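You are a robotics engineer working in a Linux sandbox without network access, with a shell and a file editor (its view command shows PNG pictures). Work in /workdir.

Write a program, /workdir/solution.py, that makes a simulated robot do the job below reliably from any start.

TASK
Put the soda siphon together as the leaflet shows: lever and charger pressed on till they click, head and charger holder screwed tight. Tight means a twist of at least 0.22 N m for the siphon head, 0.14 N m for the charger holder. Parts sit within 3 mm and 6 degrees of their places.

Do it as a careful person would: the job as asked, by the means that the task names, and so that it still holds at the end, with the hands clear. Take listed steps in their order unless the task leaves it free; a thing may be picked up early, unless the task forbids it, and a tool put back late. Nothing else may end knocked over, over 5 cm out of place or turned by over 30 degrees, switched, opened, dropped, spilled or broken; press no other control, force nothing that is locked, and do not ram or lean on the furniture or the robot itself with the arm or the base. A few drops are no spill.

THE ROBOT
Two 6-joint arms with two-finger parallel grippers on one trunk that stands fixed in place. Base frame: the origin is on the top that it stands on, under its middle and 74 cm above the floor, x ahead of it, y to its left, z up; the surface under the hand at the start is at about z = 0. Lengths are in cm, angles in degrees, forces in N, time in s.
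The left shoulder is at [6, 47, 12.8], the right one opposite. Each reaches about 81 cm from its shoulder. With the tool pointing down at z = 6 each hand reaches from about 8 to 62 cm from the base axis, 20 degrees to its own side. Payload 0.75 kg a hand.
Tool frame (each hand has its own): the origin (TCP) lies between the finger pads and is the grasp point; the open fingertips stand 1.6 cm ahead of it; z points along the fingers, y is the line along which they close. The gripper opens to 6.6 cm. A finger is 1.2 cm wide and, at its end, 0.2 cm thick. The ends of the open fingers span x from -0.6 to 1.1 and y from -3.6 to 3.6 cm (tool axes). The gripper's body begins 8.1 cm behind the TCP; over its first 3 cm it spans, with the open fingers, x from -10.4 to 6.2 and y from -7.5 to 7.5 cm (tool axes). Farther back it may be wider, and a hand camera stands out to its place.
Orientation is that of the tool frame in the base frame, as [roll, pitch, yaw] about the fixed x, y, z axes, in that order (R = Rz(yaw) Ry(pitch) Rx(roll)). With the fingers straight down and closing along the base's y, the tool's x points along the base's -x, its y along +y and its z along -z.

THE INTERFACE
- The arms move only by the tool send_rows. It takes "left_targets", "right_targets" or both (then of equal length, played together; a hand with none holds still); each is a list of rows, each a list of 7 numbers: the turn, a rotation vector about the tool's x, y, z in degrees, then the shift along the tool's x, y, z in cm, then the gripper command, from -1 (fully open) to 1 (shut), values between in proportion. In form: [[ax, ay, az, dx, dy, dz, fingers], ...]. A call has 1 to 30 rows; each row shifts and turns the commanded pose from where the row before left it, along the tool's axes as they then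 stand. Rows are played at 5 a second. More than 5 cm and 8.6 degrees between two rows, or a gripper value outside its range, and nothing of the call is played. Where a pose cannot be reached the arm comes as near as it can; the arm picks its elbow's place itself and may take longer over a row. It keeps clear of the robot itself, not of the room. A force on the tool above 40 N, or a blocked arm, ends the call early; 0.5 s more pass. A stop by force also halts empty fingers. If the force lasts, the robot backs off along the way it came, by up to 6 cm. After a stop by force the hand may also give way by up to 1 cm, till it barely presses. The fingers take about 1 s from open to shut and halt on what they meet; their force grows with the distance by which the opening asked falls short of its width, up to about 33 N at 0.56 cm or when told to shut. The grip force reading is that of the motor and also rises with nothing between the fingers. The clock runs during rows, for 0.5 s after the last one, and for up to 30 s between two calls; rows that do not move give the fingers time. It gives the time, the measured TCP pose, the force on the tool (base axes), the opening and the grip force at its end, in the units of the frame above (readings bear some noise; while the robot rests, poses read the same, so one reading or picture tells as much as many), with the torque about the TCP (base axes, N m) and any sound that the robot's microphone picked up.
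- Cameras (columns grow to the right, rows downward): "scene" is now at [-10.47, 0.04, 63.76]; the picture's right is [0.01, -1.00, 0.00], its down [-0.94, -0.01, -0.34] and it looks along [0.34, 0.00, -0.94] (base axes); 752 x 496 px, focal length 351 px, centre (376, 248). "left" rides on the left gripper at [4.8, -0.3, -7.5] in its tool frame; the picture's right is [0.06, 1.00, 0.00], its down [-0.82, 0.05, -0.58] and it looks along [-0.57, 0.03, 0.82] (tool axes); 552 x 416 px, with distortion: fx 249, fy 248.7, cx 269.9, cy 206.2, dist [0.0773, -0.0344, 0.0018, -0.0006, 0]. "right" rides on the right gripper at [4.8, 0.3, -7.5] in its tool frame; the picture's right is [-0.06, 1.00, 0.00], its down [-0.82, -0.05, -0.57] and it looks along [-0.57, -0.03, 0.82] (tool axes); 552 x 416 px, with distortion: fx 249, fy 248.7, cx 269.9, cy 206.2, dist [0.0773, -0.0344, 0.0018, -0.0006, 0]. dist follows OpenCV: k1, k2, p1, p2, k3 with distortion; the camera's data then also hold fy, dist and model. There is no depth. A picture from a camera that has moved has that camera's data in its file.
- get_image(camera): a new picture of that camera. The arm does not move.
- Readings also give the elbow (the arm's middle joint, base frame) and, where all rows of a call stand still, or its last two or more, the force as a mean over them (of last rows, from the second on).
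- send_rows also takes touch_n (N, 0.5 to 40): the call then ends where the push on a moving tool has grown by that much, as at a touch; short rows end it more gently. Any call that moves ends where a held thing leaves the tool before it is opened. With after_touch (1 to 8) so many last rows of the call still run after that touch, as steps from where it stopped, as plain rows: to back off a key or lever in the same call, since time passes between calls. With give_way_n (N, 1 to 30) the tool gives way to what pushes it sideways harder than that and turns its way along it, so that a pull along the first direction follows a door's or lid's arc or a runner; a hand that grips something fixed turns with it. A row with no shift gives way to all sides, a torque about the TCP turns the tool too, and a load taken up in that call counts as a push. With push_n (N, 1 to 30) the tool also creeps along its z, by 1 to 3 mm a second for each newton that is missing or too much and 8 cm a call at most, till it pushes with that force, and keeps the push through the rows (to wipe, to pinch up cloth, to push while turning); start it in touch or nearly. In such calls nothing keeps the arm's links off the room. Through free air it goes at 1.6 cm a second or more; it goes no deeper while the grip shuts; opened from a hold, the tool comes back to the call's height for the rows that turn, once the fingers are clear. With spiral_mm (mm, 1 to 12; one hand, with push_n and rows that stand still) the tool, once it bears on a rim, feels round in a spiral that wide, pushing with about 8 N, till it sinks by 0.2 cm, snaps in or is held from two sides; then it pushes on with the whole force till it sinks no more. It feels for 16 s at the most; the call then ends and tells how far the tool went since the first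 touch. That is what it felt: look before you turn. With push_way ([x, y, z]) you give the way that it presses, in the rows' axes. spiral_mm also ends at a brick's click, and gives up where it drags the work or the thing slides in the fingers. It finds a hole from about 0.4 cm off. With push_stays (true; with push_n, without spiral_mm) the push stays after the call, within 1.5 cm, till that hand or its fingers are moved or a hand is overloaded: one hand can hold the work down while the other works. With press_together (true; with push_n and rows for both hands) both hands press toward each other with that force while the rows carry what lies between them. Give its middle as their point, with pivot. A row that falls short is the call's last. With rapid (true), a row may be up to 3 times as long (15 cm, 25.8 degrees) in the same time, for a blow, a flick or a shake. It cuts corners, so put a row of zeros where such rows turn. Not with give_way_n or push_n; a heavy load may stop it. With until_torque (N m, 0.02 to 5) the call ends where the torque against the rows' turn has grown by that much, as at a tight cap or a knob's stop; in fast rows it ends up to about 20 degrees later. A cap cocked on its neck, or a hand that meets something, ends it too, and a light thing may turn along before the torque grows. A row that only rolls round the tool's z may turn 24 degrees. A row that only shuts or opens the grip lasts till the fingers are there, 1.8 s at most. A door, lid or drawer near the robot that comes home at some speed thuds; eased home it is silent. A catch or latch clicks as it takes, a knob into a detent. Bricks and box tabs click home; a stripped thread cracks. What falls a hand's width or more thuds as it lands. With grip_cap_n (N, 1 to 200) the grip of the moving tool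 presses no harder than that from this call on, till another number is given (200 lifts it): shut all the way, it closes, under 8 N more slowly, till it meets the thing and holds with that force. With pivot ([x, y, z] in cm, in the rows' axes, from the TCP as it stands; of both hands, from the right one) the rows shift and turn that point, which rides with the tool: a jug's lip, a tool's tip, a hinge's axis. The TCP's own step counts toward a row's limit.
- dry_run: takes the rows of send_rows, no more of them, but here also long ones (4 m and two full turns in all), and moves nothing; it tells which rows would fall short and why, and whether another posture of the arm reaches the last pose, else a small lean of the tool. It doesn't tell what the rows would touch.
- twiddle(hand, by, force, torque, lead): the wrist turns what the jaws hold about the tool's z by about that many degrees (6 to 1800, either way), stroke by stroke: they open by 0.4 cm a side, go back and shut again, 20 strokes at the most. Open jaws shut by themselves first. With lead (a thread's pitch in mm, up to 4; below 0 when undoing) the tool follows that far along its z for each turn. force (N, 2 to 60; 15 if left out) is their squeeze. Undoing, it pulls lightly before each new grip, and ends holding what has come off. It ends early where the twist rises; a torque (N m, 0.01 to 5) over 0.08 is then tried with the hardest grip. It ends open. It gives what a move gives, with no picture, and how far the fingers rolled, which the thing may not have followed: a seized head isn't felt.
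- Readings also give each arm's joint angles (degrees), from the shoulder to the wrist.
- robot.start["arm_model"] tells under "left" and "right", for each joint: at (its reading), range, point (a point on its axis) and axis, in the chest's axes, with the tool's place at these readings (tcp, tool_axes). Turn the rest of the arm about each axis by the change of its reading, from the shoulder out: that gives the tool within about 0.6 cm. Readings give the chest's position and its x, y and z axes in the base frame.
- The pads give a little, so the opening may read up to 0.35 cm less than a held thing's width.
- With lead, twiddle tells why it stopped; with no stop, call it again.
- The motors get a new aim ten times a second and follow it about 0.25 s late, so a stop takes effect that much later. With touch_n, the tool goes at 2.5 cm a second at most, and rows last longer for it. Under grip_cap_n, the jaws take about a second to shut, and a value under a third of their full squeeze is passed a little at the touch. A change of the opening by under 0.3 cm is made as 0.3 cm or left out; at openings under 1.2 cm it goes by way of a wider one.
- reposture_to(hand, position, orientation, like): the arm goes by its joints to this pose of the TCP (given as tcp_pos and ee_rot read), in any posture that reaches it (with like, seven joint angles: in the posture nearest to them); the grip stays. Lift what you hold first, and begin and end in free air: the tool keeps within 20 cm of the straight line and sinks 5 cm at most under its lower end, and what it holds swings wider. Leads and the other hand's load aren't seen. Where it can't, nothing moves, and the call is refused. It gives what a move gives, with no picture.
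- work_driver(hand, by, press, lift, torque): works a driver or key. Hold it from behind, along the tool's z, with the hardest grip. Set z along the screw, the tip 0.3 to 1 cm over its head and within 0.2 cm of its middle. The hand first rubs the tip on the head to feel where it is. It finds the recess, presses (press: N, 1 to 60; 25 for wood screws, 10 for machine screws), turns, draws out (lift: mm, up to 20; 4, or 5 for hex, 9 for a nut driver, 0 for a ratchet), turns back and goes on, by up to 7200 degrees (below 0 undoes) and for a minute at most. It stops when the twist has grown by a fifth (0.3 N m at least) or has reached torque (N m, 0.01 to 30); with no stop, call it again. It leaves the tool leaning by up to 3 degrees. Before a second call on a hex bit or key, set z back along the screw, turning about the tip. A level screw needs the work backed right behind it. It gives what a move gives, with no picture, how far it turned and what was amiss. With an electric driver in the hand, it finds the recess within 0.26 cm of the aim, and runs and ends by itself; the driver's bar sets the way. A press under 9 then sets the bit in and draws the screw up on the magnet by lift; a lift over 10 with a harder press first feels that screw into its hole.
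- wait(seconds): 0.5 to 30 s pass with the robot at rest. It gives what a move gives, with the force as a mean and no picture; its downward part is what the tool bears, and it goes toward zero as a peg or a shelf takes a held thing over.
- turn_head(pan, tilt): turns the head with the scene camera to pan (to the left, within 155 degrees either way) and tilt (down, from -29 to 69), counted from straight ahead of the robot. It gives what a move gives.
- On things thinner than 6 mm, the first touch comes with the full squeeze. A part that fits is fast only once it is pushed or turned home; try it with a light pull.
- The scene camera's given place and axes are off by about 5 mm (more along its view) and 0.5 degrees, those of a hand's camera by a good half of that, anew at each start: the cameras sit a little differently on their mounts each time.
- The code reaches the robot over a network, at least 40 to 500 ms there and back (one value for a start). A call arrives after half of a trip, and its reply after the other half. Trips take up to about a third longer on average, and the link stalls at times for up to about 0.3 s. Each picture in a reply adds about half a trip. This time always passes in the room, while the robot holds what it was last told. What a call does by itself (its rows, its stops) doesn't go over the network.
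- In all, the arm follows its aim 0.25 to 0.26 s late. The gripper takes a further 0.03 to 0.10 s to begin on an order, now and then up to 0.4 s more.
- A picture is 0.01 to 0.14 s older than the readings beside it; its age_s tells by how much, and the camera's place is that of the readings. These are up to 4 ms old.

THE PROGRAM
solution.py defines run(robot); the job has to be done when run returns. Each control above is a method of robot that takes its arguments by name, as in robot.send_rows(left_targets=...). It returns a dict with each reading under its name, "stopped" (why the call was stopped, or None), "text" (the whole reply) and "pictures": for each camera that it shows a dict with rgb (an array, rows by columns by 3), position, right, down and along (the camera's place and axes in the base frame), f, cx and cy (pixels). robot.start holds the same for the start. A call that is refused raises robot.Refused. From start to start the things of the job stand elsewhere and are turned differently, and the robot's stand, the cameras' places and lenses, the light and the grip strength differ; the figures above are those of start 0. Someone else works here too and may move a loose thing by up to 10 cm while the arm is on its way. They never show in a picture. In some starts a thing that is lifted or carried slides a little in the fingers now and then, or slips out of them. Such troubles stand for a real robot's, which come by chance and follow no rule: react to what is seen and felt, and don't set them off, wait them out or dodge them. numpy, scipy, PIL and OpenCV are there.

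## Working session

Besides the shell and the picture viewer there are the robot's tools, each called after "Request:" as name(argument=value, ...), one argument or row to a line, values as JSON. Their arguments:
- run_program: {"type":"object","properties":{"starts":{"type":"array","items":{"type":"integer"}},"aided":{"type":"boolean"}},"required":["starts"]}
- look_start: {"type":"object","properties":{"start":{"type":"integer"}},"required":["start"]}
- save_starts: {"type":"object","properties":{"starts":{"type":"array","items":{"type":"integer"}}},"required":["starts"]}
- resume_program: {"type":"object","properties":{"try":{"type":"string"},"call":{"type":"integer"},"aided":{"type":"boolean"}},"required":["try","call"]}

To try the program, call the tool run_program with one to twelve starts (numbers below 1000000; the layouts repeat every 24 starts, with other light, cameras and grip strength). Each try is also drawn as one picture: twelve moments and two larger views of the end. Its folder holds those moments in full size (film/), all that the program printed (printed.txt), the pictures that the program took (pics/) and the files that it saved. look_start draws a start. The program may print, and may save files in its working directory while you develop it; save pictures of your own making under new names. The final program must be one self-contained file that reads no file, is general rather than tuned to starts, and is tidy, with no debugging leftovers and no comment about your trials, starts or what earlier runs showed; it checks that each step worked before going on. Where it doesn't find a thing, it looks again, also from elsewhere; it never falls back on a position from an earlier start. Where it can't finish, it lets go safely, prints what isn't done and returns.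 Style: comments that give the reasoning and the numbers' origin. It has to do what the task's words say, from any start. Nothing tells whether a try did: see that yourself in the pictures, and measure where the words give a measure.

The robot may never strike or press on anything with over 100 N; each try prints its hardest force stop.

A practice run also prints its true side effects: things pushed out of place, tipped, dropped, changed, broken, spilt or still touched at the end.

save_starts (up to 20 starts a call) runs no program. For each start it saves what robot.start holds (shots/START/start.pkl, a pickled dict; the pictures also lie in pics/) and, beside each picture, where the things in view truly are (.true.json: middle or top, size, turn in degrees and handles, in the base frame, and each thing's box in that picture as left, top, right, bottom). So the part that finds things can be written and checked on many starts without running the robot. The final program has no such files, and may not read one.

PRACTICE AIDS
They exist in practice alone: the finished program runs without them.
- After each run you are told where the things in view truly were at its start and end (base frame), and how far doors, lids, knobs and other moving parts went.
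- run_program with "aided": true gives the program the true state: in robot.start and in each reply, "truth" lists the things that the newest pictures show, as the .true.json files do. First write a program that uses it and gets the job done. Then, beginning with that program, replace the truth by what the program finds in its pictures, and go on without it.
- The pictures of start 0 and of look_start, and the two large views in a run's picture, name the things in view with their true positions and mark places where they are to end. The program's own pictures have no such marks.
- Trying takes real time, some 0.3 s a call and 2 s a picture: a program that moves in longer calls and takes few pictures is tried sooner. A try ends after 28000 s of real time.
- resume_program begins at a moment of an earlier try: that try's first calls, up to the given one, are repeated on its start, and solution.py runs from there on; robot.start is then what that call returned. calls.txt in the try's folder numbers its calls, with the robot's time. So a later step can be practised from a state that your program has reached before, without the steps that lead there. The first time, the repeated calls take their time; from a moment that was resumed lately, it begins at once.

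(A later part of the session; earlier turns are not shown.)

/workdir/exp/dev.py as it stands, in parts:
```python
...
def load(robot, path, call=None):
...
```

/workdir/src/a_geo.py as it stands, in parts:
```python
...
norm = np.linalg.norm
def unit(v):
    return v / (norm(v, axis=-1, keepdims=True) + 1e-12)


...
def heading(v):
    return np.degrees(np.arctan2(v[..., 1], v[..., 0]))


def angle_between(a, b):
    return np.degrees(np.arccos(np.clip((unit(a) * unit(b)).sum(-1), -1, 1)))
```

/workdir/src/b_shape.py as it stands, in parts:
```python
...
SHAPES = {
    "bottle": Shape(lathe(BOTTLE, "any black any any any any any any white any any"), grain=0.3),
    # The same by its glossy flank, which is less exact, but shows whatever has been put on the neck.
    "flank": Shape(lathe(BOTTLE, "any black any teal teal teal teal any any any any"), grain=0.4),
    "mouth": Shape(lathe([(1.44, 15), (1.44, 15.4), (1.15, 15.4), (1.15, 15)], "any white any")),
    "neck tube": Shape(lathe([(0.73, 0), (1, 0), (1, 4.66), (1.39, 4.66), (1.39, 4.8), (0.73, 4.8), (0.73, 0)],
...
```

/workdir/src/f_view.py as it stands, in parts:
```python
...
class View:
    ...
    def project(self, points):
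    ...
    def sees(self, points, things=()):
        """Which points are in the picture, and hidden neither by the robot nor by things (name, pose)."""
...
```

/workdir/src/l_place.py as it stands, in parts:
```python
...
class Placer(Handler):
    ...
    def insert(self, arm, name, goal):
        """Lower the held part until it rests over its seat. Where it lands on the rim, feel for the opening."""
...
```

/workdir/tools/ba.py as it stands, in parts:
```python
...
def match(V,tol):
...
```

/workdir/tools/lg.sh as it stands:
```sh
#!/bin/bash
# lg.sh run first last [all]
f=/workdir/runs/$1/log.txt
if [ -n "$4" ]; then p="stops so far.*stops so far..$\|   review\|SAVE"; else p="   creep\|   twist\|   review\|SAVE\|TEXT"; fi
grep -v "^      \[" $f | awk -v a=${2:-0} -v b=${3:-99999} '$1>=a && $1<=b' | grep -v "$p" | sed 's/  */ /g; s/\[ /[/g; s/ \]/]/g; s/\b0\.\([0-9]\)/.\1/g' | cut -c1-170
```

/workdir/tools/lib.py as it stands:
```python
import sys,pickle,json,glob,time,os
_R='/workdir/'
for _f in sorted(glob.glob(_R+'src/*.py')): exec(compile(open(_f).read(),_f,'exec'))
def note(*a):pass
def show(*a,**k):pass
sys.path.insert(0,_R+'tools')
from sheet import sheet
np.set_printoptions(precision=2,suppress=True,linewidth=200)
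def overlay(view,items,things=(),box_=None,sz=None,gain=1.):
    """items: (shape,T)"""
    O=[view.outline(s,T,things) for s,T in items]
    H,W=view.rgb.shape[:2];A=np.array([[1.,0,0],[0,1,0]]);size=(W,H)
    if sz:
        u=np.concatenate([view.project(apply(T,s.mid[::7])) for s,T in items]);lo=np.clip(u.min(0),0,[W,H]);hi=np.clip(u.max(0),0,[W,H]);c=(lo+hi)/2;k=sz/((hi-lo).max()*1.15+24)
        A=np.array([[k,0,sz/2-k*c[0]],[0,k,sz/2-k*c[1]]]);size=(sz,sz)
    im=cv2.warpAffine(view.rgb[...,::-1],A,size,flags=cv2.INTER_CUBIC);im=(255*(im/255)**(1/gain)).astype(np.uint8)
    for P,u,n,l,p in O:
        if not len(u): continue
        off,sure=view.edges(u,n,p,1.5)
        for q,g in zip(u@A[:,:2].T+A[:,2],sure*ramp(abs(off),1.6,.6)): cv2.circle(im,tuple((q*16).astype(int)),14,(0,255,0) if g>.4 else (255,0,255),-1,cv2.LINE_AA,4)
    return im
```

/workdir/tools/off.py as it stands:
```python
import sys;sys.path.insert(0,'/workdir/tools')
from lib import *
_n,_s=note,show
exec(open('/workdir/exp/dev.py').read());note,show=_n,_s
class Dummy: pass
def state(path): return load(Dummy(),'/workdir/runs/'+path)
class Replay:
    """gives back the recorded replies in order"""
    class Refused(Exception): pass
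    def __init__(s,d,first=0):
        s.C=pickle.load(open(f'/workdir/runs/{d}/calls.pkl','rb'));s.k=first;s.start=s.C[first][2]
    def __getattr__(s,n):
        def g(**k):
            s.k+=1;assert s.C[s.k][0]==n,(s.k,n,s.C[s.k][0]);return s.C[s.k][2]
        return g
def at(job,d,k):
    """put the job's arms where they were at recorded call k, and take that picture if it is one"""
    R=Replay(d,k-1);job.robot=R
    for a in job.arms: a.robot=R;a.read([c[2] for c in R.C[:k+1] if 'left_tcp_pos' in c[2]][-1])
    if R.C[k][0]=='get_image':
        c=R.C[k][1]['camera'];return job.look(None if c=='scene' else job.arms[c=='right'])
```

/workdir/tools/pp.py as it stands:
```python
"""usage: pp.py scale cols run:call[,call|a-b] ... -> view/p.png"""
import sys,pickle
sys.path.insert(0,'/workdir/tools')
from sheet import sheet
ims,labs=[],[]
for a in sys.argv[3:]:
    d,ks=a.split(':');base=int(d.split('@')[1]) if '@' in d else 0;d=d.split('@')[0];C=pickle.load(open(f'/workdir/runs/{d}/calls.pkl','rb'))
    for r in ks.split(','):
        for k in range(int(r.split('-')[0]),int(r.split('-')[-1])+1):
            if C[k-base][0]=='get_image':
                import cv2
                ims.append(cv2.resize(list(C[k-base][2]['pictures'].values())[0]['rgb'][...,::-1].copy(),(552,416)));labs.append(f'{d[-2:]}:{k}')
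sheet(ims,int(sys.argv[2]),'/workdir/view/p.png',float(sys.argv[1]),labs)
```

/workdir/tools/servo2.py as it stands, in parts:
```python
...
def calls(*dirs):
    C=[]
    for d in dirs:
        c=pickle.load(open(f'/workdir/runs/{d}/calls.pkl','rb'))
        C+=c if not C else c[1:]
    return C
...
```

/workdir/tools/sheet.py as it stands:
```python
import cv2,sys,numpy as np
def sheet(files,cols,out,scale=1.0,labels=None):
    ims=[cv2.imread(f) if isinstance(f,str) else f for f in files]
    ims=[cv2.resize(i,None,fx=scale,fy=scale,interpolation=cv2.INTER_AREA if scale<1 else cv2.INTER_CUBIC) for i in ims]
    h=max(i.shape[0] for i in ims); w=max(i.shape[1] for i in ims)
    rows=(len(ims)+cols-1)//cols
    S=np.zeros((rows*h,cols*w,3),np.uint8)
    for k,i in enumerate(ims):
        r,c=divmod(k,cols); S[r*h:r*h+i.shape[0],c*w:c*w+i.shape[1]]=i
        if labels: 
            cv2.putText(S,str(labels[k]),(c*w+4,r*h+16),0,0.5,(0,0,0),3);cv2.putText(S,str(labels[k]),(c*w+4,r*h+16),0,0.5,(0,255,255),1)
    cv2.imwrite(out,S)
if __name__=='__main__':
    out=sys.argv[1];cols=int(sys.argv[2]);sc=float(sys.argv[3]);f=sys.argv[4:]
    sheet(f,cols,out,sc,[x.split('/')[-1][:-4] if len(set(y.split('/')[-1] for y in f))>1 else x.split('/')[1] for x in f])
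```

View /workdir/view/p.png

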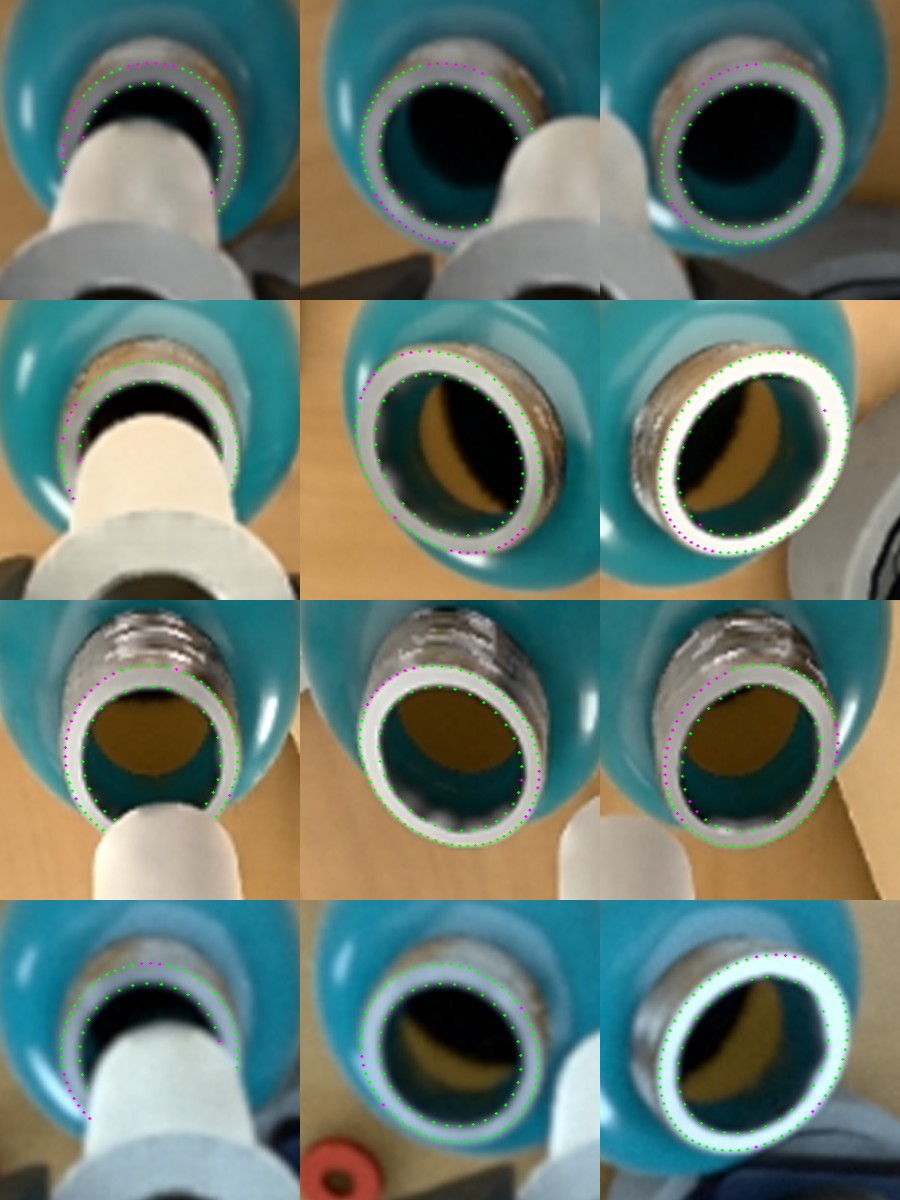

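```bash
cd /workdir; export OMP_NUM_THREADS=1 OPENBLAS_NUM_THREADS=1; tools/lg.sh 046_start155 55 250 | grep "take\|grip\|SETB\|find\|move\|in hand\|retrace" | cut -c1-150; python3 - <<'E'
import pickle,numpy as np
for d,ks in (('046_start143',(477,478,479)),('043_start130',(203,204,206)),('046_start155',None)):
    C=pickle.load(open(f'runs/{d}/calls.pkl','rb'))
    ks=ks or [j for k,c in enumerate(C) if 'left the tool' in str(c[2].get('stopped')) for j in (k-2,k-1,k)]
    for k in ks:
        c=C[k]
        if c[0]!='send_rows': continue
        h='left' if 'left_targets' in c[1] else 'right';r=c[2];R=np.array(c[1][h+'_targets'])
        print(d,k,h,len(R),'t',r['time'],r[h+'_tcp_pos'],r[h+'_gripper_width'],r[h+'_grasp_force'],r.get('heard'),np.linalg.norm(R[:14,3:6],axis=1).round(1).tolist() if r['stopped'] else '')
E
python3 tools/pp.py 0.55 4 046_start143:78-82,473-490 046_start155:57-82
```

```text
 55 move bottle 27.99 [3.6 13.2 0.]
 55 take bottle .80 left [68.23 21.77 62.98 7.23 95.02 -93.86] [0. -0. -1.] (0, 0, 14.5)
 69 grip bottle 2.96 31.30
 71 SETBACK the left arm was stopped: stopped in row 5 (left hand): the held thing left the tool; the commanded pose is now the measured one
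 84 find bottle .63 [21.64 2.73 .14] [-0. 0. 1.]
 84 move bottle 29.77 [3.6 13.2 0.]
 84 take bottle .78 left [70.08 20.86 64.34 2.68 93.61 78.4] [-.08 0. -1.] (0, 0, 14.5)
 94 grip bottle 2.89 31.00
 97 in hand bottle .67 .67 .67 [.01 -.1 -.08 .27 -.08 -.01] [-0. -.01 -0. .02 -.01 -.02]
106 take neck tube 2.43 left [37.56 -10.12 123.78 2.33 66.3 93.14] [-.08 0. -1.] (0, 0, 4.7)
108 SETBACK the neck tube is not where it was
119 find neck tube .73 [35.7 34.15 1.06] [-.83 -.55 .08]
119 take neck tube 8.65 left [55.2 -4.58 133.45 -31. 58.14 114.51] [.8 0. -.59] (0, 0, 4.7)
129 grip neck tube 2.65 24.10
131 in hand neck tube .23 .23 .19 [-.05 -.09 -.04 .35 .47 .46] [.04 -.01 -.03 .06 6.98 .06]
134 in hand neck tube .45 .66 .66 [.03 -.1 -.15 .49 -.45 .66] [.01 -.02 -.04 .19 -.18 .27]
136 in hand neck tube .52 .69 .69 [-.01 .01 .01 -.05 -.12 -.07] [.03 0. -.03 0. .14 -.06]
138 in hand neck tube .58 .70 .71 [0. -0. -.01 .04 .03 .06] [.04 -.02 -.04 .18 .18 .27]
149 in hand neck tube .67 .56 .64 [0. .01 -0. -.06 -.01 -.08] [.32 0. .79 -.02 8.83 -.02]
159 take dip tube 1.44 left [74.46 -9.28 102.44 .03 88.77 107.66] [-.13 -0. -.99] (0, 0, 14.7)
169 grip dip tube .87 19.50
171 in hand dip tube .61 .62 .65 [.03 .01 -.07 -.18 .45 .01] [-.02 .01 .34 0. -.19 -.04]
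173 in hand dip tube .56 .65 .53 [-.01 -0. .15 0. -.1 -0.] [-2.78 .3 -.01 -1.13 -11.19 -.08]
175 in hand dip tube .70 .81 .72 [-0. -.02 .07 .12 -.15 .02] [.15 -.02 .1 .1 .82 -.02]
177 in hand dip tube .77 .83 .74 [-0. -0. -0. .02 -.04 -0.] [-.04 .01 .27 -.02 .54 .04]
187 in hand dip tube .69 .62 .45 [-.01 -0. .03 .02 .11 -0.] [-.98 .07 .36 -.28 -3.23 .07]
196 take gasket 1.70 left [60.24 15.35 100.25 .5 68.38 -54.17] [.13 0. -.99] (0, 0, .45)
206 grip gasket 2.51 7.10
208 in hand gasket .85 .85 .84 [-.11 -.04 .06 .2 -.47 0.] [-.05 -0. .1 .16 -1.43 .01]
210 in hand gasket .92 .89 .87 [.01 .01 -.01 -.06 .09 -.01] [-.03 0. .06 .04 -.71 -.05]
212 in hand gasket .93 .87 .86 [-0. 0. -0. -.04 -.02 -0.] [-.05 0. .08 .02 -1.53 -.04]
214 in hand gasket .94 .89 .89 [0. 0. 0. .01 -.05 .03] [-.04 .01 .08 -.28 -1.24 -.1]
224 in hand gasket .89 .74 .78 [.02 .01 -.04 -.13 .24 -.02] [.09 -0. -.15 -.2 2.03 -.02]
230 take head 3.06 left [74.3 40.03 61.84 7.02 47.92 .82] [-.5 0. -.87] (-.14, .14, 2.2)
242 grip head 3.96 31.10
244 in hand head .53 .54 .53 [.02 -.04 -.14 -.35 .87 -1.15] [-0. -.01 .01 -.07 .17 -.29]
245 SETBACK the left arm was stopped: stopped in row 8 (left hand): the held thing left the tool; the commanded pose is now the measured one
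046_start143 477 right 4 t 880.2 [14.31, 6.11, 15.85] 2.96 33.1 None 
046_start143 478 right 5 t 882.0 [14.33, 6.01, 17.52] 2.96 33.3 None 
046_start143 479 right 21 t 885.9 [23.81, -7.37, 23.77] 0.0 16.2 thud [1.9, 2.5, 1.2, 0.0, 1.1, 1.5, 2.2, 2.9, 3.4, 3.3, 2.8, 2.1, 1.3, 0.9]
043_start130 203 left 4 t 484.8 [24.77, 4.55, 3.43] 3.95 32.9 None 
043_start130 204 left 5 t 486.7 [24.75, 4.68, 5.27] 3.95 33.3 None 
043_start130 206 left 17 t 490.6 [24.98, 4.41, 20.88] 0.0 26.1 None [0.9, 1.7, 2.8, 3.5, 3.5, 2.8, 1.8, 1.1, 0.0, 1.3, 2.5, 3.3, 2.4, 1.1]
046_start155 69 left 4 t 202.5 [21.03, 2.84, 15.93] 2.96 31.3 None 
046_start155 70 left 5 t 204.4 [21.06, 2.9, 17.75] 2.96 31.3 None 
046_start155 71 left 17 t 206.4 [21.05, 2.95, 22.26] 0.0 16.4 None [0.4, 1.1, 1.1, 0.0, 1.9, 1.5, 2.2, 3.0, 3.5, 3.5, 3.0, 2.2, 1.4, 1.0]
046_start155 243 left 5 t 585.4 [21.9, -17.01, 5.24] 3.96 31.5 None 
046_start155 245 left 21 t 588.9 [12.43, -8.4, 16.93] 0.0 22.5 None [1.2, 1.2, 1.6, 2.0, 2.5, 3.0, 3.4, 3.7, 3.8, 3.8, 3.5, 3.2, 2.7, 2.3]
```

View /workdir/view/p.png

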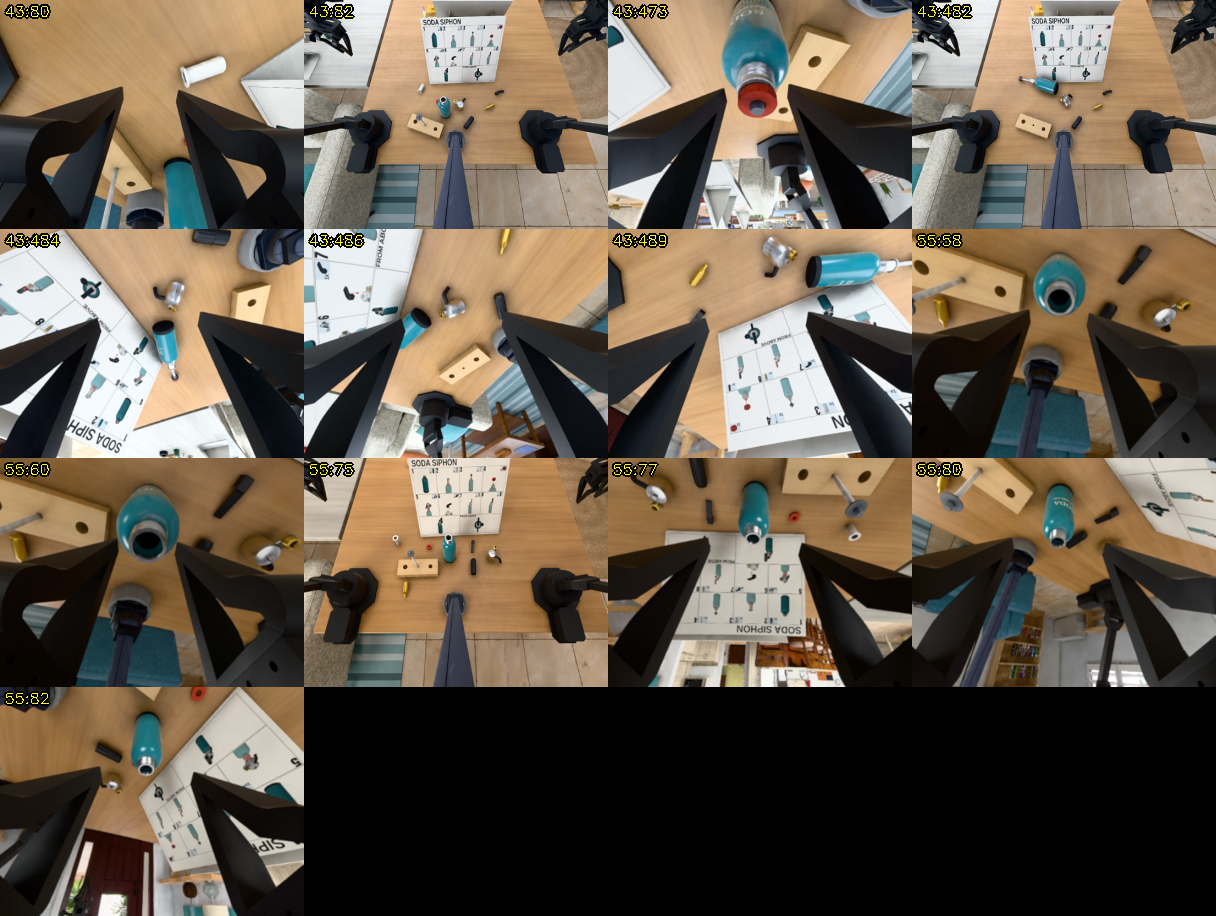

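```bash
cd /workdir; python3 - <<'E'
import glob,re,collections
for d in sorted(glob.glob('runs/0[34]*_*')):
    try: L=[l for l in open(d+'/log.txt') if '  creep' not in l]
    except: continue
    touched=False
    for l in L:
        if ' grip ' in l: touched=False
        if 'lowered' in l: touched=True
        if 'left the tool' in l and 'SETBACK' in l: print(d[5:],l[:4],'LEFT')
        m=re.match(r' *(\d+) in hand (.*?) (\d\.\d\d) (\d\.\d\d) (\d\.\d\d) .*(\[.*\])',l)
        if m and not touched and float(m[5])>max(float(m[4])+.15,.5): print(d[5:],m[1],m[2],m[4],m[5],re.sub(' +',' ',m[6]))
E
ls runs | cut -d_ -f1 | uniq -c | awk '$1>2{printf "%s:%s ",$2,$1}'; grep -l "left the tool" runs/*/calls.txt runs/*/printed.txt 2>/dev/null
```

```text
037_start24 313  LEFT
039_start30 503 holder 0.39 0.61 [-0.04 0.06 -0.18 -0.13 -1.17 -0.36]
039_start58 424 charger 0.37 0.71 [-0.27 0.01 0.21 0. -0.69 0.03]
039_start59 93 neck tube 0.57 0.76 [ 0.12 0.02 0.06 -0.18 1.58 0.03]
039_start61 503 holder 0.41 0.58 [ 0.02 0.01 0.13 -0.17 0.78 -0.32]
039_start61 658  LEFT
039_start61 692  LEFT
041_start59 311 gasket 0.29 0.89 [-0.05 0.01 0.35 -0.25 -1.26 0.01]
041_start59 665 holder 0.37 0.54 [-0.02 0.12 -0.28 -0.17 -1.37 -0.86]
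041_start61 507 holder 0.23 0.51 [-0.05 -0.02 0.12 -0.06 5.39 0.14]
042_start122 212 head 0.25 0.70 [-0.13 0.01 0.01 -0.5 -3.41 1.05]
042_start123 107 dip tube 0.38 0.72 [-0. -0.03 1.13 0.11 0.04 -0. ]
042_start123 403 lever 0.45 0.67 [-0.11 -0.01 0.34 -0.14 -2.17 0.38]
042_start123 504 charger 0.38 0.66 [-0.19 -0. 0.17 0.13 -0.92 0.02]
042_start124 605 holder 0.51 0.67 [-0.03 -0.01 -0.02 -0.44 -3.41 -0.2 ]
042_start127 256 head 0.30 0.52 [ 0.01 0.08 -0.05 -0.4 2.23 1.27]
043_start130 206  LEFT
043_start131 99 neck tube 0.28 0.81 [-0.04 -0.02 0.33 0.22 -1.19 -0. ]
043_start131 605 holder 0.40 0.64 [ 0.06 -0.01 -0.07 0.01 -0.97 0.1 ]
043_start133 543 lever 0.60 0.91 [-0.04 -0.01 0.02 -0.08 -4.76 -0.52]
043_start134 517 holder 0.53 0.70 [ 0.05 -0. -0.08 -0.01 -1.79 -0.13]
043_start135 434 lever 0.22 0.71 [ 0.4 0.01 -0.34 -0.03 24.56 -0.1 ]
043_start136 184 gasket 0.67 0.83 [-0.08 0. 0.25 -0.12 -1.11 -0.01]
043_start136 473 charger 0.44 0.70 [ 0.07 -0.01 0.2 0.16 1.15 0.16]
044_start130 291 neck tube 0.34 0.71 [-0.16 0.1 0.05 -1.14 -3.15 -0.08]
046_start141 210 head 0.34 0.63 [ 0.2 0. -0.05 0.09 4.39 0.19]
046_start143 479  LEFT
046_start155  71  LEFT
046_start155 245  LEFT
046_start157 185 head 0.04 0.52 [ 0.04 0.02 0.33 -0.18 -1.21 1.54]
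046_start161 472 lever 0.54 0.90 [-0.07 -0.01 0.13 0.02 -3.87 -0.17]
046_start162 483 charger 0.35 0.74 [-0.22 0. 0.06 -0.03 -0.18 0.09]
007:3 008:3 011:3 012:12 035:3 036:12 037:10 039:10 041:10 042:10 043:10 046:8 runs/037_start24/printed.txt
runs/039_start61/printed.txt
runs/043_start130/printed.txt
runs/046_start143/printed.txt
runs/046_start155/printed.txt
```

```bash
cd /workdir; export OMP_NUM_THREADS=1 OPENBLAS_NUM_THREADS=1; cat > tools/t_rests.py <<'E'
import sys;sys.path.insert(0,'/workdir/tools')
from lib import *
from scipy.spatial import ConvexHull
def settle(P,com,d):
    """descend the height of the centre of mass over the direction that points down"""
    for step in np.geomspace(4,.03,160):
        c=unit(d+np.radians(step)*np.random.default_rng(int(step*1e6)).normal(size=(40,3)));c=np.r_[c,[d]]
        d=c[((P-com)@c.T).max(0).argmin()]
    return d
for name,coms in (('head',[(.35,-.25,2.7),(.7,-.2,2.9),(.1,-.05,2.4)]),('lever',[(0,1.3,.95)])):
    P=SHAPES[name].quads.reshape(-1,3);P=P[ConvexHull(P).vertices]
    for com in map(np.array,coms):
        out=[]
        for d in unit(np.random.default_rng(0).normal(size=(300,3))):
            d=settle(P,com,d)
            for o in out:
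                if angle_between(o[0],d)<4: o[1]+=1;break
            else: out.append([d,1])
        print(name,com)
        for d,n in sorted(out,key=lambda o:-o[1]):
            if n>2: print('   down',d,'%.0f%%'%(n/3),'tilt %.0f az %.0f'%(angle_between(d,-Z),heading(d)),'middle %.2f com %.2f'%(((P-SHAPES[name].centre)@d).max(),((P-com)@d).max()))
E
python3 tools/t_rests.py; python3 - <<'E'
import sys;sys.path.insert(0,'/workdir/tools')
from off import *
ims=[]
for d,st,p,ks in (('043_start130','8_0',(20.3,5.7,2),range(209,270)),('046_start155','8_0',(13,-22.5,2),range(247,310)),('046_start143','8_0',(22.5,-1.7,2),range(480,492))):
    job=state(f'{d}/state_{st}.pkl');C=Replay(d).C;V=[at(job,d,k) for k in ks if k<len(C) and C[k][0]=='get_image']
    p=np.array(p,float);V=sorted([v for v in V if v.sees(p[None])[0]],key=lambda v:norm(v.eye-p))[:6];row=[]
    for v in V:
        c=v.project(p);k=220/(v.focal[0]*13/norm(v.eye-p));A=np.array([[k,0,110-k*c[0]],[0,k,110-k*c[1]]]);row.append(cv2.warpAffine(v.rgb[...,::-1],A,(220,220),flags=cv2.INTER_CUBIC))
    ims.append(np.hstack(row+[np.zeros((220,220*(6-len(row)),3),np.uint8)]))
cv2.imwrite('/workdir/view/p.png',np.vstack(ims))
E
```

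```text
head [ 0.35 -0.25  2.7 ]
   down [0.22 0.97 0.12] 27% tilt 97 az 77 middle 3.59 com 2.17
   down [-0.95 -0.3   0.12] 19% tilt 97 az -162 middle 2.60 com 2.25
   down [ 0.17 -0.39  0.91] 17% tilt 155 az -67 middle 1.75 com 2.60
   down [ 0.  0. -1.] 15% tilt 0 az 1 middle 2.75 com 2.70
   down [-0.59 -0.33  0.73] 8% tilt 137 az -151 middle 2.48 com 2.54
   down [0.09 0.65 0.76] 6% tilt 139 az 82 middle 3.51 com 2.53
   down [ 0.68 -0.38 -0.63] 6% tilt 51 az -29 middle 1.73 com 2.96
   down [ 0.73 -0.65  0.19] 1% tilt 101 az -42 middle 1.62 com 3.39
head [ 0.7 -0.2  2.9]
   down [0.22 0.97 0.12] 31% tilt 97 az 77 middle 3.59 com 2.02
   down [ 0.17 -0.39  0.91] 19% tilt 155 az -67 middle 1.75 com 2.38
   down [ 0.  0. -1.] 14% tilt 0 az 85 middle 2.75 com 2.90
   down [-0.95 -0.3   0.12] 12% tilt 97 az -162 middle 2.60 com 2.58
   down [-0.59 -0.33  0.73] 8% tilt 137 az -151 middle 2.48 com 2.61
   down [ 0.68 -0.38 -0.63] 7% tilt 51 az -29 middle 1.73 com 2.86
   down [0.09 0.65 0.76] 7% tilt 139 az 82 middle 3.51 com 2.32
   down [ 0.73 -0.65  0.19] 1% tilt 101 az -42 middle 1.62 com 3.13
   down [ 0.2  -0.    0.98] 1% tilt 168 az -0 middle 2.51 com 2.48
head [ 0.1  -0.05  2.4 ]
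   down [0.22 0.97 0.12] 28% tilt 97 az 77 middle 3.59 com 2.07
   down [-0.95 -0.29  0.12] 21% tilt 97 az -163 middle 2.63 com 2.11
   down [ 0.  0. -1.] 16% tilt 0 az 16 middle 2.75 com 2.40
   down [ 0.17 -0.39  0.91] 10% tilt 155 az -67 middle 1.75 com 2.99
   down [ 0.68 -0.38 -0.63] 4% tilt 51 az -29 middle 1.73 com 3.02
   down [-0.99 -0.1   0.12] 3% tilt 97 az -174 middle 3.05 com 2.13
   down [-0.77  0.63  0.12] 3% tilt 97 az 141 middle 4.17 com 2.14
   down [-0.29  0.95  0.12] 3% tilt 97 az 107 middle 4.19 com 2.11
   down [-0.88  0.47  0.12] 2% tilt 97 az 152 middle 4.00 com 2.14
   down [-0.95  0.29  0.12] 2% tilt 97 az 163 middle 3.74 com 2.14
   down [0.1  0.99 0.12] 2% tilt 97 az 84 middle 3.77 com 2.07
   down [ 0.2  -0.    0.98] 2% tilt 168 az -0 middle 2.51 com 3.09
   down [ 0.73 -0.65  0.19] 1% tilt 101 az -42 middle 1.62 com 3.77
   down [-0.63  0.77  0.12] 1% tilt 97 az 129 middle 4.26 com 2.13
   down [ 0.   -0.38  0.93] 1% tilt 158 az -90 middle 1.96 com 3.00
lever [0.   1.3  0.95]
   down [0.   0.28 0.96] 34% tilt 164 az 90 middle 0.52 com 0.65
   down [-1.    0.02 -0.01] 23% tilt 90 az 179 middle 0.76 com 0.78
   down [ 0.    0.02 -1.  ] 22% tilt 1 az 90 middle 0.79 com 0.94
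   down [ 1.    0.02 -0.01] 18% tilt 90 az 1 middle 0.76 com 0.78
   down [ 0. -1. -0.] 3% tilt 90 az -90 middle 3.03 com 2.08
```

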